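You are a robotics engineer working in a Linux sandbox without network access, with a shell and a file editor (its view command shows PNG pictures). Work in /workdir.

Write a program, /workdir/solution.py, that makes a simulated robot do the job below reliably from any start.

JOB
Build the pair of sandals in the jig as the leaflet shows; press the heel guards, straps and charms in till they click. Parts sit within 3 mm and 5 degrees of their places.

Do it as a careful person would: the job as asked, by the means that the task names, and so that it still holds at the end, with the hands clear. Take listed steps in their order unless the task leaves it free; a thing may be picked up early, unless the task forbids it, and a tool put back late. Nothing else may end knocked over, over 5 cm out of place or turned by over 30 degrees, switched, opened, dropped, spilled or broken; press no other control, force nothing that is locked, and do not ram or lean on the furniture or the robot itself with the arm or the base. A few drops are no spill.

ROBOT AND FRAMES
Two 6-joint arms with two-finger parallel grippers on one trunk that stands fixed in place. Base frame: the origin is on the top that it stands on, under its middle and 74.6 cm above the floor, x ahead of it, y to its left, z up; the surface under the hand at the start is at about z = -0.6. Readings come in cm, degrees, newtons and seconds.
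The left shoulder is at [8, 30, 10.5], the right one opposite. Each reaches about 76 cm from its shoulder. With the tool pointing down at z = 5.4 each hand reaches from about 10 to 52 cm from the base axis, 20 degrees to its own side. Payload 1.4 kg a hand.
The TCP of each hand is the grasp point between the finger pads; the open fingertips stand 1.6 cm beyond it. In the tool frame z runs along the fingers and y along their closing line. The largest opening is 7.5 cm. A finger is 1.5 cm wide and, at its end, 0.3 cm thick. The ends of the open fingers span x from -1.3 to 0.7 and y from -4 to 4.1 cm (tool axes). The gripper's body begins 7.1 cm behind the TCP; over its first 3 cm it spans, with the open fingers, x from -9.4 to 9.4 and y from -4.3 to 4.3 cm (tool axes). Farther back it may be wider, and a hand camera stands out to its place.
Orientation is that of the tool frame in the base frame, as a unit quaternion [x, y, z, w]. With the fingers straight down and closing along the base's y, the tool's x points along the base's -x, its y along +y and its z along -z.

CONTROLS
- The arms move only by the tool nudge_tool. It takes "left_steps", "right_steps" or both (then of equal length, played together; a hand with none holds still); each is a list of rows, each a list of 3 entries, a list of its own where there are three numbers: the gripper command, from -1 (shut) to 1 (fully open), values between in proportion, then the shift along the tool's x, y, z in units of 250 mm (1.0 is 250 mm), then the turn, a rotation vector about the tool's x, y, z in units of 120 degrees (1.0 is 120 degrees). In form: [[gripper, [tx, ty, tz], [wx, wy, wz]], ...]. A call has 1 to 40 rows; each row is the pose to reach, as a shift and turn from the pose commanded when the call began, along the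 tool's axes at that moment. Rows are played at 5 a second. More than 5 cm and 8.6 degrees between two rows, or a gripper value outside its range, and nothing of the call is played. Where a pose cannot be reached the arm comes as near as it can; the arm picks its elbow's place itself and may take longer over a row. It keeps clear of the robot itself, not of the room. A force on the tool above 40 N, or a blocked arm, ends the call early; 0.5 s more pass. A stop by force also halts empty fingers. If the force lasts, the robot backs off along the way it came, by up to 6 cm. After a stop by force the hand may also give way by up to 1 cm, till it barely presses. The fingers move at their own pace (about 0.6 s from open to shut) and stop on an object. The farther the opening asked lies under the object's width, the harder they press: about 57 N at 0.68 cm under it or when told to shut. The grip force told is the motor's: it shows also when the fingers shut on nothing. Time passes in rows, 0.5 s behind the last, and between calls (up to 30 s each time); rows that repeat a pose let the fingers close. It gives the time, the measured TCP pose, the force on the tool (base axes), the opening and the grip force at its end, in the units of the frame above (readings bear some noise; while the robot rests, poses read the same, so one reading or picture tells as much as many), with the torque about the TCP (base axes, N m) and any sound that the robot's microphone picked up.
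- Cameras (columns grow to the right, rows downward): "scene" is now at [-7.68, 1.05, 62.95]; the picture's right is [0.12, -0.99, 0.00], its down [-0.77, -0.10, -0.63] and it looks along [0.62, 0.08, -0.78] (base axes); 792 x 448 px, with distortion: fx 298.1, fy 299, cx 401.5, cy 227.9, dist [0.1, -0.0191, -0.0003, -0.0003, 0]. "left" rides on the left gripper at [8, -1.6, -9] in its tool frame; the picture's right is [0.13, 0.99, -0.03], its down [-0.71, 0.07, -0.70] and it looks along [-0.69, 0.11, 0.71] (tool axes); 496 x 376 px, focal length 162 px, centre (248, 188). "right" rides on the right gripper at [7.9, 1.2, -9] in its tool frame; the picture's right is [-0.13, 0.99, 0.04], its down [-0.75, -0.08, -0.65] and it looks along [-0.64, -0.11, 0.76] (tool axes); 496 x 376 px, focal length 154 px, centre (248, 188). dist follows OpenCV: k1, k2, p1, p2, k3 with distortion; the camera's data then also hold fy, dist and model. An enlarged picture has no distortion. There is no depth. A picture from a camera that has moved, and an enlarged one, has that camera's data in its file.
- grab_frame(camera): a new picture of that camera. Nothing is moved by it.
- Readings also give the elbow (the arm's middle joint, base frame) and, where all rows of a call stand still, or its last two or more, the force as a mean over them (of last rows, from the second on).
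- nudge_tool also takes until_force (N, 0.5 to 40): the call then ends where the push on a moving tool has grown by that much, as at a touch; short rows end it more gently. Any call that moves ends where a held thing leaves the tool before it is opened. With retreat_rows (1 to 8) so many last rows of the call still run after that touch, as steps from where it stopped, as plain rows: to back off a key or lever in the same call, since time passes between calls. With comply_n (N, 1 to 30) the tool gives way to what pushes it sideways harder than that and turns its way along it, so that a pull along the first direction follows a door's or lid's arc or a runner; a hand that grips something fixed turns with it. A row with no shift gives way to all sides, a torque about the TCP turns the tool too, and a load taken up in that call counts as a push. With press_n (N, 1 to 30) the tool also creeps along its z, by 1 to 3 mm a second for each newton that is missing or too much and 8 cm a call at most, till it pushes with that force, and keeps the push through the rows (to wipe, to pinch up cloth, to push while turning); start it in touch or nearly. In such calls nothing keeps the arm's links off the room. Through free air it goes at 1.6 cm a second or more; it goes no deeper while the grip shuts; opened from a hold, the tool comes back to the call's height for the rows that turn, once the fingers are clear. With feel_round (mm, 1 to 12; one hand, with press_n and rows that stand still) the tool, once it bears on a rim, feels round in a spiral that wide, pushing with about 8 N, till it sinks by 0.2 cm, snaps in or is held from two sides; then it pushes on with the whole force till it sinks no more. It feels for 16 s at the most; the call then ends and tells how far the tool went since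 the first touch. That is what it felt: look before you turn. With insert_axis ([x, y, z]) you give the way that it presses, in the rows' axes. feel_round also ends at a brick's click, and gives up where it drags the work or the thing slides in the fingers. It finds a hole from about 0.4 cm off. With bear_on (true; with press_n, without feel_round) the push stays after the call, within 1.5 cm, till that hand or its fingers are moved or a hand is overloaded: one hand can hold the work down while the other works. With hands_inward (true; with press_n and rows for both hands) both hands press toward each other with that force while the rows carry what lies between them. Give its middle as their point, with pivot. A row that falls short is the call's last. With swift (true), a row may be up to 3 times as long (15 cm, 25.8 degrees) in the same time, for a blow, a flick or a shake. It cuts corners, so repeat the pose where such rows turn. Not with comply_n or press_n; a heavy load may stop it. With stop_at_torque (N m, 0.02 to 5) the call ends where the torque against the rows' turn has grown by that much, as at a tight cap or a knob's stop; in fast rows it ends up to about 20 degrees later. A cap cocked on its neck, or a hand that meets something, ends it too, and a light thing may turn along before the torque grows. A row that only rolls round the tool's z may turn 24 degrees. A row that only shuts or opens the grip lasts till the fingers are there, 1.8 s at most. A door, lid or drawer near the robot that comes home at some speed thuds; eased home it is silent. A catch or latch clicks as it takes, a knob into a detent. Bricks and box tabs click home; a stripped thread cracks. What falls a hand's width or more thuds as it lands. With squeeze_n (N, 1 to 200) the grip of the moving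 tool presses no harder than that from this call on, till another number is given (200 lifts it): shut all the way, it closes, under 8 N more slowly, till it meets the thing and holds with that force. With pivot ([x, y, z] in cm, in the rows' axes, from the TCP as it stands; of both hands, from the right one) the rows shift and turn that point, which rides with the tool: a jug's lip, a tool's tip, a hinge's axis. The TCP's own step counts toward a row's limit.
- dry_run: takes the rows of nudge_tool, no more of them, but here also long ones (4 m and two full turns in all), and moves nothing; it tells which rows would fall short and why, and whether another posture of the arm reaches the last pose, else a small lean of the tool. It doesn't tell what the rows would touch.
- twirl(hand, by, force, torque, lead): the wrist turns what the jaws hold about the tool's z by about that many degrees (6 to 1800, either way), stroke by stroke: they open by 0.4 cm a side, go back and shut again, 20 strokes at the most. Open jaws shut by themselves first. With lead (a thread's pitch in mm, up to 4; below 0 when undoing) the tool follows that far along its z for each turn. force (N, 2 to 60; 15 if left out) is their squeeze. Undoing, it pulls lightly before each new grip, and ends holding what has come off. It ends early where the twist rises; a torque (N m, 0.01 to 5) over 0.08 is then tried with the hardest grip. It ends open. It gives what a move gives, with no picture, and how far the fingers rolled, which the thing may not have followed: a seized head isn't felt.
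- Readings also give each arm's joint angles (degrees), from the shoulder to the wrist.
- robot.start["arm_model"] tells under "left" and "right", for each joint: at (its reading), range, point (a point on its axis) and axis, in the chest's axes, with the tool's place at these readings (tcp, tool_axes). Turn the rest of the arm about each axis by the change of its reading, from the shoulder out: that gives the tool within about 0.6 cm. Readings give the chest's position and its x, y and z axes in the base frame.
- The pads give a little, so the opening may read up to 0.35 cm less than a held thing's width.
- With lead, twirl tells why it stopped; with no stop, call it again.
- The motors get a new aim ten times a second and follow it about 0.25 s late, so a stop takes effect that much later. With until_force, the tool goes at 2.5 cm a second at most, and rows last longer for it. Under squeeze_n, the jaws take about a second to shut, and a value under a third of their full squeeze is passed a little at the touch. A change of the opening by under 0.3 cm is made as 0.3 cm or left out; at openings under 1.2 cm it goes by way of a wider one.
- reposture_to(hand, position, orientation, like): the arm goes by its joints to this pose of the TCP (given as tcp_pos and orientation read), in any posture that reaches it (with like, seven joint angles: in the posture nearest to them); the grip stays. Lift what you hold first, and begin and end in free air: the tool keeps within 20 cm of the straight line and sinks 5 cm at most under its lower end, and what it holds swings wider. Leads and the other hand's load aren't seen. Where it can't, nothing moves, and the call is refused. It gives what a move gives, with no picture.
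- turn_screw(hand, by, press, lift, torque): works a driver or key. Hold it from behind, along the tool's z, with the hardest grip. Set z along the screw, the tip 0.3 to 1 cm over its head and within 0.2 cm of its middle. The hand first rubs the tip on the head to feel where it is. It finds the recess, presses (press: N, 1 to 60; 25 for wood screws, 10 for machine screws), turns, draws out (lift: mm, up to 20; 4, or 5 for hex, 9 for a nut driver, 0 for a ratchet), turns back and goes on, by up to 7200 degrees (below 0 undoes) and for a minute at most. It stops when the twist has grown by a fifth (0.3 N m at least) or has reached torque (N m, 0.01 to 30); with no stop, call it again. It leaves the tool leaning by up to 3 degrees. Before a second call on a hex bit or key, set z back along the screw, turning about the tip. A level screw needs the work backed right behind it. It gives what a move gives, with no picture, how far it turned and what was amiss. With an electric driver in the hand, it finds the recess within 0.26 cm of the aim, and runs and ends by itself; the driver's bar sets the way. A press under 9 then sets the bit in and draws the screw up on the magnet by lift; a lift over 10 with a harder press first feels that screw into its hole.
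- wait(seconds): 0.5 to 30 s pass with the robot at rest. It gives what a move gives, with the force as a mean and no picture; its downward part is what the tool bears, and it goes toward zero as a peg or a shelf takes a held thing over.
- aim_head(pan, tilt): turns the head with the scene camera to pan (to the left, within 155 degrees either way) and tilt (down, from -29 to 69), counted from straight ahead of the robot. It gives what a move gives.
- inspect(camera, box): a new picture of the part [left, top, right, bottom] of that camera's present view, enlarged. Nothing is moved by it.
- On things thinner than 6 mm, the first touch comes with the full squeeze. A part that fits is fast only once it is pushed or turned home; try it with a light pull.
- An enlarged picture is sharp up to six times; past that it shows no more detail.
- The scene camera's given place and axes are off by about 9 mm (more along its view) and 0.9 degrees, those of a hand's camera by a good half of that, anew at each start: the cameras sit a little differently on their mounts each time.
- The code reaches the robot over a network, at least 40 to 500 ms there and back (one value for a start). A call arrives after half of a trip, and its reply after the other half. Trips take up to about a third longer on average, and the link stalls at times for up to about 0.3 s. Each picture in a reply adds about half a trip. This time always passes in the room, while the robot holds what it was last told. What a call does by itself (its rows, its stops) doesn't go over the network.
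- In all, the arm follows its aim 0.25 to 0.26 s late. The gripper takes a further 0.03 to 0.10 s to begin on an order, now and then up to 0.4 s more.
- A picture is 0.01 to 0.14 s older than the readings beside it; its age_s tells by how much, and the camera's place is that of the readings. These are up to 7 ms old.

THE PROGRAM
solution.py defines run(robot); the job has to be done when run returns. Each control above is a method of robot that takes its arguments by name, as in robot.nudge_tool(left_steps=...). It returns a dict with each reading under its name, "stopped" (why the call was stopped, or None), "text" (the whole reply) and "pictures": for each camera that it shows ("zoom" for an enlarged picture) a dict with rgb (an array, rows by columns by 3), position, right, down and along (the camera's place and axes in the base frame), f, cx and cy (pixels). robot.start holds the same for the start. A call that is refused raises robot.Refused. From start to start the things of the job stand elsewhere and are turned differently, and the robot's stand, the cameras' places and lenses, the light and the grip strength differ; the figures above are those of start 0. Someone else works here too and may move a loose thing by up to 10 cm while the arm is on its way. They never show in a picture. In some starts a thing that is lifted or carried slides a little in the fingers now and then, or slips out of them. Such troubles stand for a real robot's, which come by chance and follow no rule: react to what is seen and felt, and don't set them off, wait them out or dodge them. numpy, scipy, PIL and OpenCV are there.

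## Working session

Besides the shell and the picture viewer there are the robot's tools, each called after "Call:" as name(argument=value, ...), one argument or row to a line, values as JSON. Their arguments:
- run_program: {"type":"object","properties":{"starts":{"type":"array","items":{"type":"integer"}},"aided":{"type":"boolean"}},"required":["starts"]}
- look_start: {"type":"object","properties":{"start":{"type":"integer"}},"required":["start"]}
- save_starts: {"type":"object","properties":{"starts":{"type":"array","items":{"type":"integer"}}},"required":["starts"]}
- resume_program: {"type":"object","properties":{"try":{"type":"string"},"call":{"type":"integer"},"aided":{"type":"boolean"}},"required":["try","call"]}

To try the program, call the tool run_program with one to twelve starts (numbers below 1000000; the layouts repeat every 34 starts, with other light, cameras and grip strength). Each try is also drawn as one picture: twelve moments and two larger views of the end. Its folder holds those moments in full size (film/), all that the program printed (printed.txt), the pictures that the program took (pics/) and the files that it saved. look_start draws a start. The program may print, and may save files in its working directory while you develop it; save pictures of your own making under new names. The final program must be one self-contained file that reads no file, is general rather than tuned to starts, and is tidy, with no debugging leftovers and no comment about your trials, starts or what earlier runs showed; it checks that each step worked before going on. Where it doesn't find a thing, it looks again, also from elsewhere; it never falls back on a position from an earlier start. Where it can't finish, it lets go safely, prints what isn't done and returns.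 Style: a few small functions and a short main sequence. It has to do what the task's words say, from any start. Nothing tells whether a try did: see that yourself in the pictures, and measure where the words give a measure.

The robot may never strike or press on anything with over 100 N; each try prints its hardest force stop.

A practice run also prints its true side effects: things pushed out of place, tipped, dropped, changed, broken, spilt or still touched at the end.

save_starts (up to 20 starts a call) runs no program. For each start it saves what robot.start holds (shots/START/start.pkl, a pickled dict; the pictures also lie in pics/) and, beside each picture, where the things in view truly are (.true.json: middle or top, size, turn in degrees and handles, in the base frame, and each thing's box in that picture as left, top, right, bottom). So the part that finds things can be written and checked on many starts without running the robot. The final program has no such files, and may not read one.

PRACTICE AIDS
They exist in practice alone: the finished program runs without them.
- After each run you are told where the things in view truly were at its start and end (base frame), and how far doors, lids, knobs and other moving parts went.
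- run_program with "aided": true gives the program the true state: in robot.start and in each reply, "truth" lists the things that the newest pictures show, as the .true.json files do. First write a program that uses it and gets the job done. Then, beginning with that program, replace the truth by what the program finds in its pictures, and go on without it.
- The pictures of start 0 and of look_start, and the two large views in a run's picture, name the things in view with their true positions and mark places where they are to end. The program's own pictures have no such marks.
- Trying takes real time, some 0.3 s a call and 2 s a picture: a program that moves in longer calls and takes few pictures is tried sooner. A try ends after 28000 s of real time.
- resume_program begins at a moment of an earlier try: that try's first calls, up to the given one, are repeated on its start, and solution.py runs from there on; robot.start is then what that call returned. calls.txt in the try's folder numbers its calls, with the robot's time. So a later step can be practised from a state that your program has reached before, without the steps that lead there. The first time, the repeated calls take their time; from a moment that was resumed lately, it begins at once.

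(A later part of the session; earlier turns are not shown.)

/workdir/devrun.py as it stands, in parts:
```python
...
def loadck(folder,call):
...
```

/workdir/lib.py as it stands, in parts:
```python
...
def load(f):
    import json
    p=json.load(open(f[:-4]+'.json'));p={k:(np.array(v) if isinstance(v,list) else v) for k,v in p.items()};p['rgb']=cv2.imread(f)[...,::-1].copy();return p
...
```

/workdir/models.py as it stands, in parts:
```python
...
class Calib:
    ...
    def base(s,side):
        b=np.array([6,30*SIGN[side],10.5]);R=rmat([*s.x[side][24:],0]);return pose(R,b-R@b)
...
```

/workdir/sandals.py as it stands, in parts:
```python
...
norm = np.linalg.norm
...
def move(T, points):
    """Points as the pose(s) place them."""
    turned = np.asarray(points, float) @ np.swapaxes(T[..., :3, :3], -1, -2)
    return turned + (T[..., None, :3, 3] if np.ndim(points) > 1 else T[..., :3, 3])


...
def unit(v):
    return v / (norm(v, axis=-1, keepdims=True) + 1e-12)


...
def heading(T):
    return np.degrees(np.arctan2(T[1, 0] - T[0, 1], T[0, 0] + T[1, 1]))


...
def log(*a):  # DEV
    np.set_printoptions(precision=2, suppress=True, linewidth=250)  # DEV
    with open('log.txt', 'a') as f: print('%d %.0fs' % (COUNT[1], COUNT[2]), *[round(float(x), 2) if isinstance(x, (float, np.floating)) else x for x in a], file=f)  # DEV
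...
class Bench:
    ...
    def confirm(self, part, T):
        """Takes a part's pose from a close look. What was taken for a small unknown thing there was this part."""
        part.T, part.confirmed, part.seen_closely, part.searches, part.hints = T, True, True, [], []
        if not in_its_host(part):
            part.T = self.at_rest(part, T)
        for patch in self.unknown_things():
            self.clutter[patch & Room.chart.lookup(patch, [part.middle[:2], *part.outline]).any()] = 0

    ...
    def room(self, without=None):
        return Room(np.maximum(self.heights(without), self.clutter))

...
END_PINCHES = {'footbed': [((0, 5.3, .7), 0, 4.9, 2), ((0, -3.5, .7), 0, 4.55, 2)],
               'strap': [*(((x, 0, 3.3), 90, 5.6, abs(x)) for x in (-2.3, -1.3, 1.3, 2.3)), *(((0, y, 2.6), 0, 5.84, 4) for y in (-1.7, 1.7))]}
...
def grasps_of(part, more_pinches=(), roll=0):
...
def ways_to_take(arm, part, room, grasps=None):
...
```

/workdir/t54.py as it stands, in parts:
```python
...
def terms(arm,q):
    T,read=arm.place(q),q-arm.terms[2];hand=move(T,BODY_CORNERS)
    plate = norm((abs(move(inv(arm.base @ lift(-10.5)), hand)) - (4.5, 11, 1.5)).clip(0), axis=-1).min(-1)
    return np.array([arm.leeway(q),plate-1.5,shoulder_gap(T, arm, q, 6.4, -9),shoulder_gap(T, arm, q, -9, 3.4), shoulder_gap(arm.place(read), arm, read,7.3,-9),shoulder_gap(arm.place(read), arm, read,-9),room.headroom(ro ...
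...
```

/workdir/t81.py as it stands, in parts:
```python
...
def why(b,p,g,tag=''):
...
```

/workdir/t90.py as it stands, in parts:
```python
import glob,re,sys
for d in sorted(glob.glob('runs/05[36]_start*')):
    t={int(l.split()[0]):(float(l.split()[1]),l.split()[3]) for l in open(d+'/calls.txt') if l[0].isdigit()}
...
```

View /workdir/v/a.png

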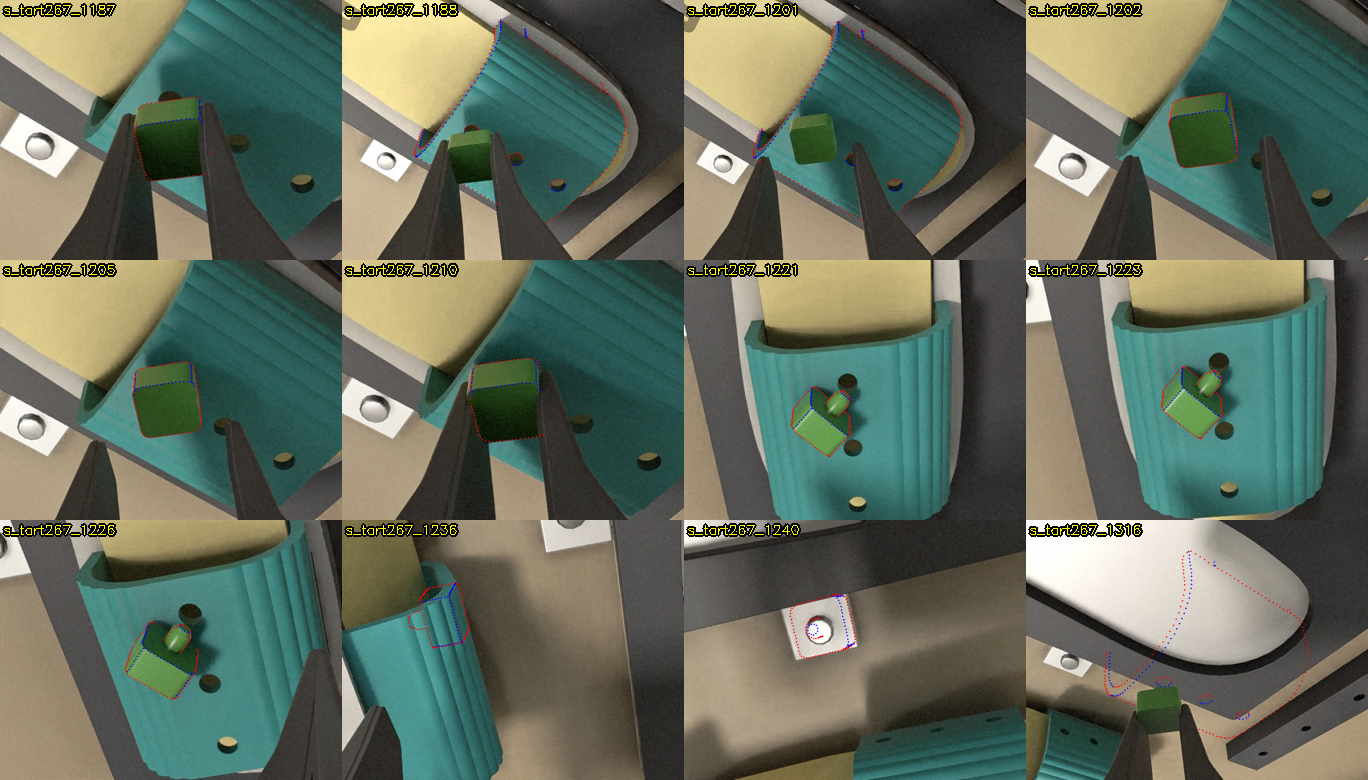

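```bash
cd /workdir && cat > t91.py <<'E'
import glob,re,sys
for d in sorted(glob.glob('runs/%s_start*'%sys.argv[1])):
    L=[l for l in open(d+'/log.txt')];out=[]
    for n,l in enumerate(L):
        w=l.split()
        if len(w)>2 and w[2]=='put' and 'charm' in l and 'strap' in l:
            s=w[4][:2]+':';pushes=0
            for x in L[n+1:]:
                v=x.replace('[',' ').replace(']',' ').split()
                if len(v)<3:continue
                if v[2]=='refit' and v[4]=='strap' and not pushes and '|' not in s:s+='(%d %+d)'%(float(v[5])*100,float(v[8])*100)
                if v[2]=='depth':s+='%d|'%(float(v[3])*100)
                if v[2]=='push':pushes+=1
                if v[2] in('misfit','TROUBLE','recognise','=='):
                    s+='p%d%s'%(pushes,'' if 'True' in x else '!');break
            if pushes or '!' not in s:out.append(s)
    print(d[-3:],' '.join(out))
E
python3 t91.py 056;python3 t91.py 053
```

```text
239 cl:(56 +0)52|p1 ba:(61 +2)40|p2 st:(72 +1)48|p2 di:(65 -3)25|73|p1 he:(78 -7)11|46|p1 fl:(70 -2)19|73|p0
243 cl:(63 -3)-2|45|p1 ba:(71 -2)35|p1 st:(62 +2)47|p3 di:(69 -4)17|21|20|18|20|23|20|21|24|42|p2 he:(66 -1)41|p1 fl:(65 +3)44|p2
247 cl:(66 +0)45|p2 ba:(78 +1)56|p2 st:(61 +0)36|p2 di:(62 -3)37|p2 he:(62 -3)42|p1 fl:(64 -2)52|p2
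249 
256 cl:(73 -1)8|11|55|p2 st:(76 -1)36|p2 di:(74 -3)52|p2 he:(67 -5)42|p1! fl:(57 -5)9|12|10|56|p2
257 cl:(75 -2)46|p2 ba:(78 +2)56|p2 st:(60 +2)38|p2 di:(53 -2)49|p2 he:(74 -1)14|11|13|50|p3 fl:(75 -4)0|3|42|p2
259 cl:(54 -3)42|p2 ba:(73 -2)26|p1 st:(65 +0)38|p1 di:(62 -3)51|p1 he:(70 -1)59|p2 fl:(60 -6)41|p2
261 cl:(68 -8)8|48|p2 ba:(59 -7)53|p1 st:(77 -9)49|p2 di:(59 -8)44|p2 he:(75 -7)48|p2 fl:(52 -7)34|p2
263 cl:(64 -4)43|p2 ba:(75 +3)27|p2 st:(66 -2)22|56|p1! di:(73 -2)34|p5! di:(68 -6)23|25|65|p2 he:(71 -7)34|p2 fl:(66 -5)28|p2
267 cl:(57 -4)49|p1 ba:(84 -1)32|p1 st:(63 -3)23|55|p5! di:(56 -3)27|p5! di:(17 +4)(28 -41)43|p5!
268 cl:(68 -6)38|p2 ba:(72 -1)53|p2 st:(69 +0)49|p2 di:(70 -1)46|p2 he:(71 -4)-1|3|47|p2 fl:(81 -7)60|p2
271 
225 
226 cl:(71 -4)37|p2 ba:(82 +3)40|p2 st:(61 +1)8|14|13|46|p1! di:(80 -11)42|p1! he:(72 -7)44|p2 fl:(69 -5)45|p2
228 cl:(73 -5)42|p2 ba:(79 -2)64|p2 st:(71 -4)42|p2 di:(68 -7)41|p2 he:(71 -7)14|44|p1! fl:(72 -3)14|56|p1
229 
230 cl:(77 -2)39|p1 ba:(66 +3)47|p2 st:(81 -2)50|p2 di:(68 -7)38|p1! he:(60 -11)-12|51|p1! fl:(77 -2)28|p2
231 cl:(65 +5)1|2|3|0|1|47|p2 ba:(70 +1)46|p2 st:(62 -3)50|p1 di:(72 -4)55|p2 he:(65 -1)51|p2 fl:(51 +2)12|39|p1
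232 cl:(55 +4)40|p2 ba:(72 +6)47|p2 st:(84 -9)0|49|p1 di:(74 -5)40|p2 he:(77 -1)56|p2 fl:(65 -5)13|19|57|p2
233 cl:(79 -5)42|p2 ba:(73 +7)40|p2 st:(66 +10)19|53|p2 di:(70 -4)19|24|22|42|p1 he:(80 -5)3|49|p2 fl:(84 +2)33|p5!
234 cl:(70 +0)6|45|p1 ba:(76 +8)47|p2 st:(70 +4)38|p2 di:(70 +1)52|p2 he:(69 +0)41|p2 fl:(75 -4)25|61|p2
235 cl:(57 +2)47|p1 ba:(74 +0)53|p2 st:(70 +2)21|60|p2 di:(65 -7)9|60|p0 he:(77 -10)-1|4|2|43|p1! fl:(68 -2)38|p2
236 cl:(60 -2)45|p2 ba:(64 +5)40|p2 st:(65 +3)38|p2 di:(57 -3)52|p1 he:(67 +1)31|p2 fl:(68 +1)51|p2
237 di:(64 +3)52|p2 he:(73 -1)41|p2 fl:(69 -6)42|p2
```

```bash
cd /workdir && export OPENBLAS_NUM_THREADS=1 && cat > t92.py <<'E'
import glob,re,sys,pickle
from sandals import *
R=[]
for d in sorted(glob.glob('runs/05[36]_start*')):
    L=[l for l in open(d+'/log.txt')]
    for n,l in enumerate(L):
        w=l.split()
        if len(w)>2 and w[2]=='put' and 'charm' in l and 'strap' in l:
            D=[]
            for x in L[n+1:]:
                v=x.replace('[',' ').replace(']',' ').split()
                if len(v)<3:continue
                if v[2]=='refit' and v[4]=='strap':D=[];c=int(v[0])
                if v[2]=='depth':D.append([float(a) for a in v[3:8]])
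                if v[2] in('misfit','TROUBLE','recognise','==','push'):break
            if D and D[-1][0]>.37:
                s=pickle.load(open(d+'/snaps/%04d.pkl'%c,'rb'));sight=unit(move(s['tool'],(0,0,2.5))-s['view'].T[:3,3])
                h=unit(sight[:2]);e=np.array(D[-1][2:4]);e0=np.array(D[0][2:4])
                R.append((len(D),D[0][0],e@h,e@(-h[1],h[0]),e0@h,e0@(-h[1],h[0]),norm(sight[:2])/-sight[2]))
R=np.array(R);np.set_printoptions(precision=2,suppress=True)
a=R[R[:,0]==1];print('direct',len(a),a.mean(0),a.std(0))
b=R[R[:,0]>1];print('stirred',len(b),b.mean(0),b.std(0),np.corrcoef(b[:,1],b[:,2])[0,1],np.polyfit(b[:,1],b[:,2],1))
E
python3 t92.py
```

```text
direct 78 [ 1.    0.46  0.04 -0.02  0.04 -0.02  2.27] [0.   0.06 0.07 0.07 0.07 0.07 9.99]
stirred 22 [ 2.27  0.11  0.05 -0.03  0.07  0.04  1.79] [0.45 0.1  0.08 0.1  0.1  0.12 1.74] 0.2898175329305744 [0.24 0.02]
```

```bash
cd /workdir && W=150 ./L 056_start271 "SLANT\|look_over\|refit\|felt\|gripped\| put " | awk '$1>100&&$1<284'; grep -h "slide felt" runs/056*/log.txt | awk '{printf "%s ",$5}'
```

```text
106 rec white cloud .62 [.29 .37 -.21 3.14 1.27 -4.51] tilt 90.77 low .11 
109 rec blue ball .94 [.19 .09 .05 .03 .49 .77] tilt 1.14 low -.1 
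111 rec yellow star .94 [.13 .06 -.12 -.87 .59 2.87] tilt .12 low -.21 
114 rec green diamond .94 [.02 .22 -.23 .16 -.34 -2.24] tilt .52 low -.35 
116 rec red heart .69 [.14 .02 -.04 -.97 -.13 .5] tilt 90.02 low -.08 
119 rec purple flower .83 [.16 -.09 .25 .09 1.18 .12] tilt .9 low .08 
119 == left sole real 216 cpu 29
121 rec left sole .83 [.12 .12 -.32 -.32 -.6 .08] tilt .89 low -.3 
121 aside purple flower left 12.6 None [-37.81 -4.64] tilt .0 .0 tool 24.0 24.0 pad [.12 1.28] w 1.53 2.63
140 rec left sole .84 [.04 -.04 -.18 -.76 -.44 .08] tilt .88 low -.31 
140 aside blue ball left 12.27 None [-11.16 -18.92] tilt .0 .0 tool 18.0 18.0 pad [.1 1.28] w 1.56 2.66
161 rec left sole .85 [-.07 .09 -.15 -.64 -.31 -.15] tilt .71 low -.26 
161 aside yellow star left 15.06 None [-6.73 -14.29] tilt .0 .0 tool 36.0 36.0 pad [.47 1.47] w 1.6 2.7
177 rec left sole .83 [.04 . -.13 -.67 -.37 .23] tilt .77 low -.25 
177 shove white cloud right [3.34 20.96 .57] [8.5 -2.28 .] 31.03 side .02 axis .61
192 rec white cloud .2 [1.21 1.36 1.44 -23.76 138.93 9.73] tilt 58.93 low 1.39 
193 rec white cloud .64 [2.08 1.09 -.07 .98 .48 -6.2] tilt 90.65 low -.09 
196 rec left sole .85 [-.04 . -.16 -.65 -.45 -.2] tilt .79 low -.27 
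196 shove white cloud right [6.92 21.74 .57] [7.19 -4.15 .] 36.91 side .29 axis .51
210 rec white cloud .11 [-1.57 .67 -.29 172.14 49.5 -2.51] tilt 87.51 low -.58 
211 rec white cloud .06 [.98 -2.16 .45 -1.48 -11.13 146.31] tilt 88.31 low .26 
212 rec white cloud .25 [.45 1.15 2.38 -34.17 -82.88 -101.21] tilt 163.3 low 1.75 
215 rec left sole .85 [-.03 . -.14 -.72 -.43 -.13] tilt .84 low -.26 
217 rec white cloud .28 [.67 .35 -1.45 170.3 48.29 -1.26] tilt 88.75 low -1.74 
221 rec white cloud .56 [-1.51 -1.24 .12 -1.7 1.29 -21.27] tilt 89.37 low -.0 
221 shove white cloud right [9.49 18.21 .57] [5.12 -1.37 .] 24.59 side -.0 axis .93
234 rec white cloud .42 [-.1 -.26 .3 158.5 -26.18 11.4] tilt 101.46 low -.09 
235 rec white cloud .19 [1.17 -1.93 .26 -16.46 139.91 45.4] tilt 58.46 low .14 
236 rec white cloud .53 [1.68 -.38 .07 2.39 .78 -19.43] tilt 90.37 low -.05 
239 rec left sole .85 [-.02 .02 -.15 -.67 -.47 .04] tilt .82 low -.28 
239 aside white cloud right 18.22 None [34.38 2.28] tilt 90.0 90.0 tool 12.0 12.0 pad [-.4 1.26] w 1.8 2.9
259 rec left sole .85 [.01 .03 -.15 -.63 -.4 -.05] tilt .74 low -.27 
263 rec orange strap .91 [-.04 -.3 .44 .11 .37 .34] tilt .63 low .05 
263 shove orange strap left [3.39 28.36 2.28] [1.98 1.98 .] 51.6 side -.78 axis .0
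279 rec orange strap 1.0 [-.23 .06 2.73 -71.59 54.31 -.89] tilt 89.74 low -.08 
281 rec left sole .84 [.05 -.02 -.18 -.73 -.35 .25] tilt .81 low -.3 
281 TROUBLE left sole no hand gets at the orange strap
283 rec left sole .82 [-.03 .02 -.19 -.76 -.39 -.04] tilt .85 low -.31 
283 TROUBLE left sole no hand gets at the orange strap
0.25 0.31 0.06 -0.18 -0.11 -0.07 0.07 -0.25 -0.07 -0.1 0.14 0.24 -0.07 -0.07 -0.11 -0.11 -0.13 -0.13 -0.05 -0.07 -0.13 -0.19 -0.06 -0.18 -0.77 -0.11 -0.18 -0.11 -0.17 -0.14 -0.18 -0.16 -0.13 
```

```bash
cd /workdir && export OPENBLAS_NUM_THREADS=1 && ls runs/056_start271/ | head -30 | tr '\n' ' '; cat ckmap.py; cat t81.py; cat t70.py
```

```text
calls.txt ck0119.pkl ck0138.pkl ck0159.pkl ck0175.pkl ck0193.pkl ck0212.pkl ck0236.pkl ck0256.pkl ck0279.pkl ck0281.pkl ck0283.pkl ck0285.pkl ck0287.pkl ck0289.pkl ck0291.pkl ck0293.pkl ck0295.pkl ck0297.pkl ck0299.pkl ck0301.pkl ck0303.pkl ck0305.pkl ck0307.pkl ck0309.pkl ck0311.pkl ck0313.pkl ck0315.pkl ck0317.pkl ck0319.pkl """ckmap.py run call [run call ...] -> v/a.png height maps"""
import sys,glob
from devrun import *
def near(run,call):
    c=[int(f[-8:-4]) for f in glob.glob(f'/workdir/runs/{run}/ck*.pkl')];return loadck(run,min(c,key=lambda x:abs(x-int(call))))
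def chart(b,text=''):
    H=np.maximum(b.heights(),b.clutter);im=cv2.applyColorMap((np.sqrt(H.clip(0,9)/9)*255).astype('uint8'),cv2.COLORMAP_TURBO)
    for a in b.arms:
        for r in (12,46,60):cv2.circle(im,tuple(Room.chart.cells(a.base[:3,3]).astype(int).tolist()),r*5,(200,200,200))
    im=np.ascontiguousarray(im[::-1])
    for p in b.loose():
        x,y=Room.chart.cells(p.middle).astype(int);cv2.putText(im,p.name[0]+p.name.split()[-2 if p.kind in('charm','cushion') else -1][:3],(int(x)+5,im.shape[0]-int(y)),0,.4,(255,255,255))
    im=im[50:-10,50:-50].copy();cv2.putText(im,text,(5,15),0,.5,(255,255,255));return im
def sheet(ims,cols=2):
    ims=ims+[0*ims[0]]*(-len(ims)%cols);cv2.imwrite('v/a.png',np.vstack([np.hstack(ims[i:i+cols]) for i in range(0,len(ims),cols)]))
if __name__=='__main__':
    a=sys.argv[1:];sheet([chart(near(r,c),r+' '+c) for r,c in zip(a[::2],a[1::2])])
"""t81.py layout idx : best margins per constraint"""
import sys
args=[int(a) for a in sys.argv[1:]];sys.argv=sys.argv[:1]
from kin import *
def spares(arm,q,room,opening):
    other, T, links = arm.other, arm.place(q), bones(arm, q)
    hand, other_hand = (move(place, [(-3.8, 0, -6.1), (4, 0, -10)]) for place in (T, other.place(other.home)))
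    other_arm = np.vstack([bones(other, other.home), other_hand])
    wrist = move(inv(arm.base), links[..., -1:, :])[..., 0, :2]
    return np.array([arm.leeway(q) - 2.3, norm(wrist, axis=-1) - 5.5, room.headroom(room.vast, links[..., 1:, :]) - 4,
             distance(links, other_arm) - 11.5, distance(links, move(arm.stand, TRUNK_BALLS[:, :3])) - 8.5,
             distance(move(T, BODY_CORNERS), other_arm[2:]) - 6.5, distance(hand, other_hand) - 16.5, self_gap(arm, q, opening) +.7])-.7
N='lee wrist vast links trunk hand ohand self fing body'.split()
def why(b,p,g,tag=''):
    room=b.room(p)
    for a in b.arms:
        T=p.T@g.pose;q=a.joints(np.array([T,lift(HANDLING[p.kind].rise)@T]));ok=(a.leeway(q).min(0)>-5)&(T[:,2,2]<-.3)
        ok&=room.headroom(room.wide,move(T,BODY_CORNERS))>-3
        k=np.flatnonzero(ok)[:4000]
        if not len(k):print(tag,a.side,'no ik');continue
        T,q=T[k],q[:,k]
        s=np.vstack([spares(a,q,room,g.opening[k]).min(1),(room.headroom(room.fine,move(T,finger_points(g.opening[k])))-.04)*5,(room.headroom(room.wide,move(T,BODY))-.24)*2])
        for i in np.argsort(-s.clip(None,0).sum(0))[:1]:
            print(tag,a.side,len(k),'lean %.0f side %.2f w%.1f'%(180-tilt(T[i]),T[i,2,1],g.width[k[i]]),q[0,i].round(),{n:round(float(v),1) for n,v in zip(N,s[:,i]) if v<0})
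if __name__=='__main__':
  for n,i in zip(args[::2],args[1::2]):
    b=bench(n);p=b.parts[i];print(n,p.name,heading(p.T))
    for a in b.arms:park(a,b.room())
    for o in b.parts:
        if o is not p:o.T=None
    for roll in (0,-16,16) if len(p.rests)>1 else (0,):why(b,p,grasps_of(p,END_PINCHES.get(p.kind,[]),roll),roll)
import sandals,devrun,sys
from sandals import *
sandals.log=lambda *a:None
np.set_printoptions(precision=2,suppress=True,linewidth=200)
import glob
run,call,idx=sys.argv[1],int(sys.argv[2]),int(sys.argv[3])
call=max(c for c in (int(f[-8:-4]) for f in glob.glob('runs/%s/ck*'%run)) if c<=call)
b=devrun.loadck(run,call);p=b.parts[idx]
print(call,p.T[:3],[a.base[:2,3] for a in b.arms])
room=b.room(p)
for a in b.arms:
    g=ways_to_take(a,p,room);print(a.side,len(g.pose),np.unique((180-tilt(p.T@g.pose)).round(0)) if len(g.pose) else '')
for s,goals in enumerate(stages(b.arms,p,room)):
    m=moves(b.arms,p,goals,room)
    print(s,len(goals),dict(Counter(round(float(tilt(g.T))) for g in goals)),{tuple(move(g.T,p.mesh.middle)[:2].round().tolist()) for g in goals},len(m),m and (m[0].cost,m[0].place.T[:2,3],tilt(m[0].place.T)))
    if m:break
```

```bash
cd /workdir && export OPENBLAS_NUM_THREADS=1 && cat > t93.py <<'E'
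import sys,pickle
A=sys.argv[1:];sys.argv=sys.argv[:1]
from t81 import *
import devrun
b=devrun.loadck(A[0],int(A[1]));p=b.parts[int(A[2])]
if len(A)>3:b.confirm(p,pickle.load(open('runs/%s/snaps/%04d.pkl'%(A[0],int(A[3])),'rb'))['T'])
print(p.middle,heading(p.T),[(norm((p.middle-a.base[:3,3])[:2]).round(1),a.base[:3,3].round(1),a.terms[2].round(1)) for a in b.arms])
for roll in (0,9,-9,17,-17,24,-24):
    g=grasps_of(p,END_PINCHES.get(p.kind,[]),roll);why(b,p,g,roll);print('   ',[len(ways_to_take(a,p,b.room(p),g).pose) for a in b.arms])
E
python3 t93.py 056_start271 256 10 263; python3 ckmap.py 056_start271 256 056_start271 279
```

```text
[ 3.39 28.36  2.28] 143.3320037583425 [(np.float64(71.7), array([-27.3, -36.4,  10.2]), array([-0. ,  0.2,  0.4, -2.1, -2. , -0.8])), (np.float64(63.2), array([ 32.1, -27.9,  10.4]), array([-0. , -0.5, -0.5, -2.1, -0.6,  3.6]))]
0 left 18 lean 60 side -0.00 w5.8 [-30.  65.  45.  11.  13.   7.] {'body': -5.3}
0 right no ik
    [0, 0]
9 left 10 lean 60 side -0.08 w5.8 [-27.  69.  40.  15.  24.   9.] {'body': -6.3}
9 right 70 lean 49 side -0.10 w5.8 [  31.   72.   33.   48.   42. -119.] {'lee': -7.2, 'fing': -2.7, 'body': -1.3}
    [0, 0]
-9 left 6 lean 60 side 0.08 w5.8 [-33.  64.  50.   8.   1.   5.] {'body': -5.9}
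-9 right 8 lean 60 side 0.08 w5.8 [31. 65. 38. 41. 52. 53.] {'lee': -0.6, 'body': -5.9}
    [0, 0]
17 left no ik
17 right 128 lean 29 side -0.27 w5.6 [  29.   62.   41.   53.   17. -113.] {'lee': -2.0}
    [0, 0]
-17 left 6 lean 56 side 0.17 w5.6 [-35.  69.  36.  21.  -9.   5.] {'lee': -1.7, 'body': -5.4}
-17 right 78 lean 45 side 0.22 w5.6 [26. 61. 40. 45. 30. 55.] {'lee': -0.1, 'body': -0.3}
    [0, 0]
24 left no ik
24 right 202 lean 47 side -0.30 w5.1 [ 22.  52.  58.  23.   7. -17.] {}
    [0, 0]
-24 left no ik
-24 right 122 lean 47 side 0.30 w5.3 [25. 53. 58. 28. 25. 51.] {'body': -1.0}
    [0, 0]
```

View /workdir/v/a.png

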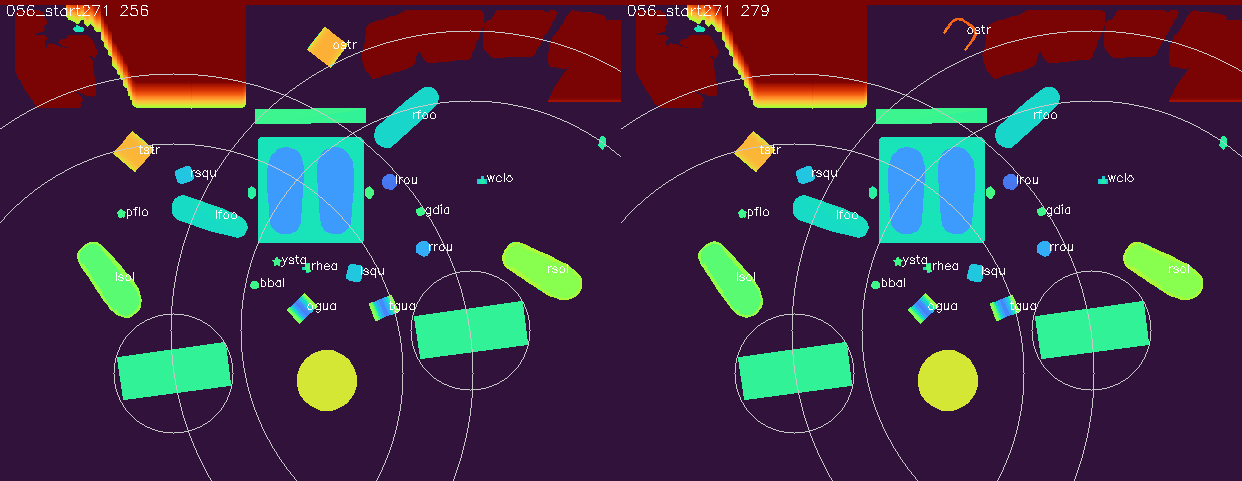

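```bash
cd /workdir && W=210 ./L 056_start259 "SLANT\|look_over" | awk '$1>172&&$1<262'; W=260 ./L 056_start239 "SLANT\|look_over\|refit" | awk '$1>458&&$1<520'
```

```text
176 gripped orange strap width 3.4 of 5.84 force 5.7 [-.03 .19 .28 .24 -.15 .06]
178 refit orange strap .57 [.06 -.06 -.15 -3.53 -1.63 .43]
179 refit orange strap .57 [.39 -.95 -.53 -31.61 -12.3 .72]
179 put orange strap None .96 lean .0 grasp off [.27 .03 -.1 -.13 -3.77 .59]
182 refit orange strap .56 [-.02 -.03 .01 -.29 -.13 -.12]
183 refit orange strap .55 [-.51 .86 -.42 25.63 14.95 .64]
190 rec left sole .87 [-.01 -.05 -.17 .22 .12 .5] tilt .25 low -.19 
190 aside green diamond left 19.28 None [15.67 -3.29] tilt .0 .0 tool 34.09 34.09 pad [.45 1.27] w 1.75 2.85
192 TEXT stopped in row 21 (left hand): the force on the tool passed its limit at 55 N (the readings are from after the stop); the commanded pose is now the measured one
192 STOP stopped in row 21 (left hand): the force on the tool passed its limit at 55 N (the readings are from after the stop); the commanded pose is now the measured one [-22.29 43.57 50.07 63.97 -37.2 -35.] [-
194 TROUBLE left sole stopped in row 21 (left hand): the force on the tool passed its limit at 55 N (the readings are from after the stop); the commanded pose is now the measured one
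197 rec left sole 1.15 [-.03 .07 -.13 .15 -.42 -.73] tilt .44 low -.2 
197 aside green diamond left 20.45 None [-50.87 6.43] tilt .0 .0 tool 29.12 29.12 pad [.44 1.26] w 1.69 2.79
201 TROUBLE left sole row 1 steps farther than a row can; nothing moved
204 rec right sole 1.0 [.04 .19 -.19 -2.56 -.04 .25] tilt 2.56 low -.34 
209 rec right sole .78 [.27 -.41 .11 .63 1.34 -2.67] tilt .64 low -.11 
212 rec left sole .81 [-.05 -.2 -.16 .28 .06 .41] tilt .29 low -.18 
212 aside green diamond left 22.55 None [-52.19 5.92] tilt .0 .0 tool 34.09 34.09 pad [.45 1.19] w 1.61 2.71
216 TROUBLE left sole row 1 steps farther than a row can; nothing moved
219 rec left sole .91 [-.04 .05 -.09 .43 .91 -.38] tilt 1.01 low -.23 
219 shove green diamond right [-9.64 24.11 .7] [-2.48 -9.27 .] 50.47 side -.74 axis .0
223 refit green diamond .19 [.11 -.38 .17 -.7 1.46 -1.97]
226 slide felt -.13 tip -.13
233 rec green diamond .09 [.32 -2.67 .53 -3.58 -.59 -4.56] tilt 3.63 low .52 
234 rec green diamond .37 [1.51 .9 -.86 -27.92 48.2 -59.33] tilt 53.0 low -.85 
236 rec left sole 1.1 [.16 -.04 -.09 .07 -.4 -.23] tilt .41 low -.15 
236 shove green diamond left [-7.66 23.25 .69] [6.22 -6.22 .] 34.91 side .48 axis .87
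240 refit green diamond .79 [.09 -.08 -.07 -1.71 .99 -1.99]
243 slide felt -.19 tip -.19
250 rec green diamond .16 [3.03 .11 .22 -.63 -92.71 23.13] tilt 2.18 low .23 
251 rec green diamond .8 [2.15 .11 -.24 -86.29 12.97 14.42] tilt 90.58 low -.32 
254 rec left sole .83 [-.16 -.02 -.18 .26 .06 .62] tilt .26 low -.2 
254 aside green diamond left 20.43 None [-49.34 6.13] tilt 90.0 90.0 tool 21.0 21.0 pad [.07 1.32] w 1.4 2.5
258 refit green diamond .79 [-.08 -.33 -.16 1.98 1.34 -.25]
261 felt -.13
463 misfit left footbed .15 .04 .19 clicked False
463 == right footbed real 754 cpu 71
469 rec right footbed .89 [.01 .01 .09 -.27 .29 -.41] tilt .4 low .04 
469 aside red heart right 13.83 None [45.57 6.92] tilt 90.0 46.72 tool .0 43.28 pad [.65 1.22] w 1.64 2.74
471 TEXT the right forearm leant on something, up to 26 N | stopped in row 8 (right hand): the arm was blocked (forearm on the robot's body); the commanded pose is now the measured one
471 STOP stopped in row 8 (right hand): the arm was blocked (forearm on the robot's body); the commanded pose is now the measured one [109.09 -16.8 129.89 67.09 -1.09 2.59] [97.26 -14.58 135.18 63.1 -.93 16.03]
473 TROUBLE right footbed stopped in row 8 (right hand): the arm was blocked (forearm on the robot's body); the commanded pose is now the measured one
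475 TEXT the right forearm leant on something, up to 6 N
477 rec right footbed .77 [-.01 .05 -.04 .41 .88 .54] tilt .97 low -.11 
477 aside red heart right 17.62 None [46.69 4.15] tilt 90.0 46.72 tool .0 43.28 pad [.65 1.22] w 1.64 2.74
483 felt inf
486 gripped red heart width 1.47 of 1.64 force 55.3 [-.02 -.01 -.01 -.02 .05 .01]
488 put red heart None 1.11 lean .0 grasp off [-.02 -. -. .48 -.4 .68]
497 rec right footbed .82 [.09 -.24 -. -2.1 -.31 -.38] tilt 2.12 low -.19 
497 shove right footbed right [22.05 -30.92 .43] [6.22 -6.22 .] .94 side .0 axis .0
501 TEXT right hand out of reach, approached as far as the arm can: row 1 (row 1: the arm would meet the robot's body; short by .4 cm and 2.0 degrees)
501 STOP None [111.7 -11.69 134.4 60.88 -.21 -52.49] [111.51 -11.15 135.03 60.35 -.14 -52.02]
503 TROUBLE right footbed the arm fell short
505 TEXT right hand out of reach, approached as far as the arm can: row 2 (row 2: the arm would meet the robot's body; short by .6 cm and 2.0 degrees)
505 STOP None [112.68 -11.8 133.14 62.4 -.21 -47.79] [118.11 -11.9 121.55 73.78 -.68 -21.39]
509 TEXT the right forearm leant on something, up to 11 N
511 rec right footbed .83 [-.13 .3 -.1 1.44 .59 .11] tilt 1.56 low -.22 
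511 shove right footbed right [21.93 -30.63 .43] [2.65 -4.59 .] .32 side .0 axis .0
513 TEXT right hand out of reach, approached as far as the arm can: row 14 (row 14: the arm would meet the robot's body; short by .4 cm and 5.0 degrees) | the right forearm leant on something, up to 18 N
513 STOP None [97.92 -13.01 124.02 65.32 .5 -1.92] [106.88 -11.47 135.23 60.17 -.9 -39.5]
515 TROUBLE right footbed the arm fell short
517 TEXT the right forearm leant on something, up to 49 N | hardest press of base, trunk or arm so far: 48 N | stopped in row 8 (right hand): the arm was blocked (forearm on the robot's body); the commanded po
517 STOP stopped in row 8 (right hand): the arm was blocked (forearm on the robot's body); the commanded pose is now the measured one [97.41 -13.08 123.89 65.27 1.08 -26.99] [128.66 -22.05 128.83 76.58 -.48 -69.78]
```

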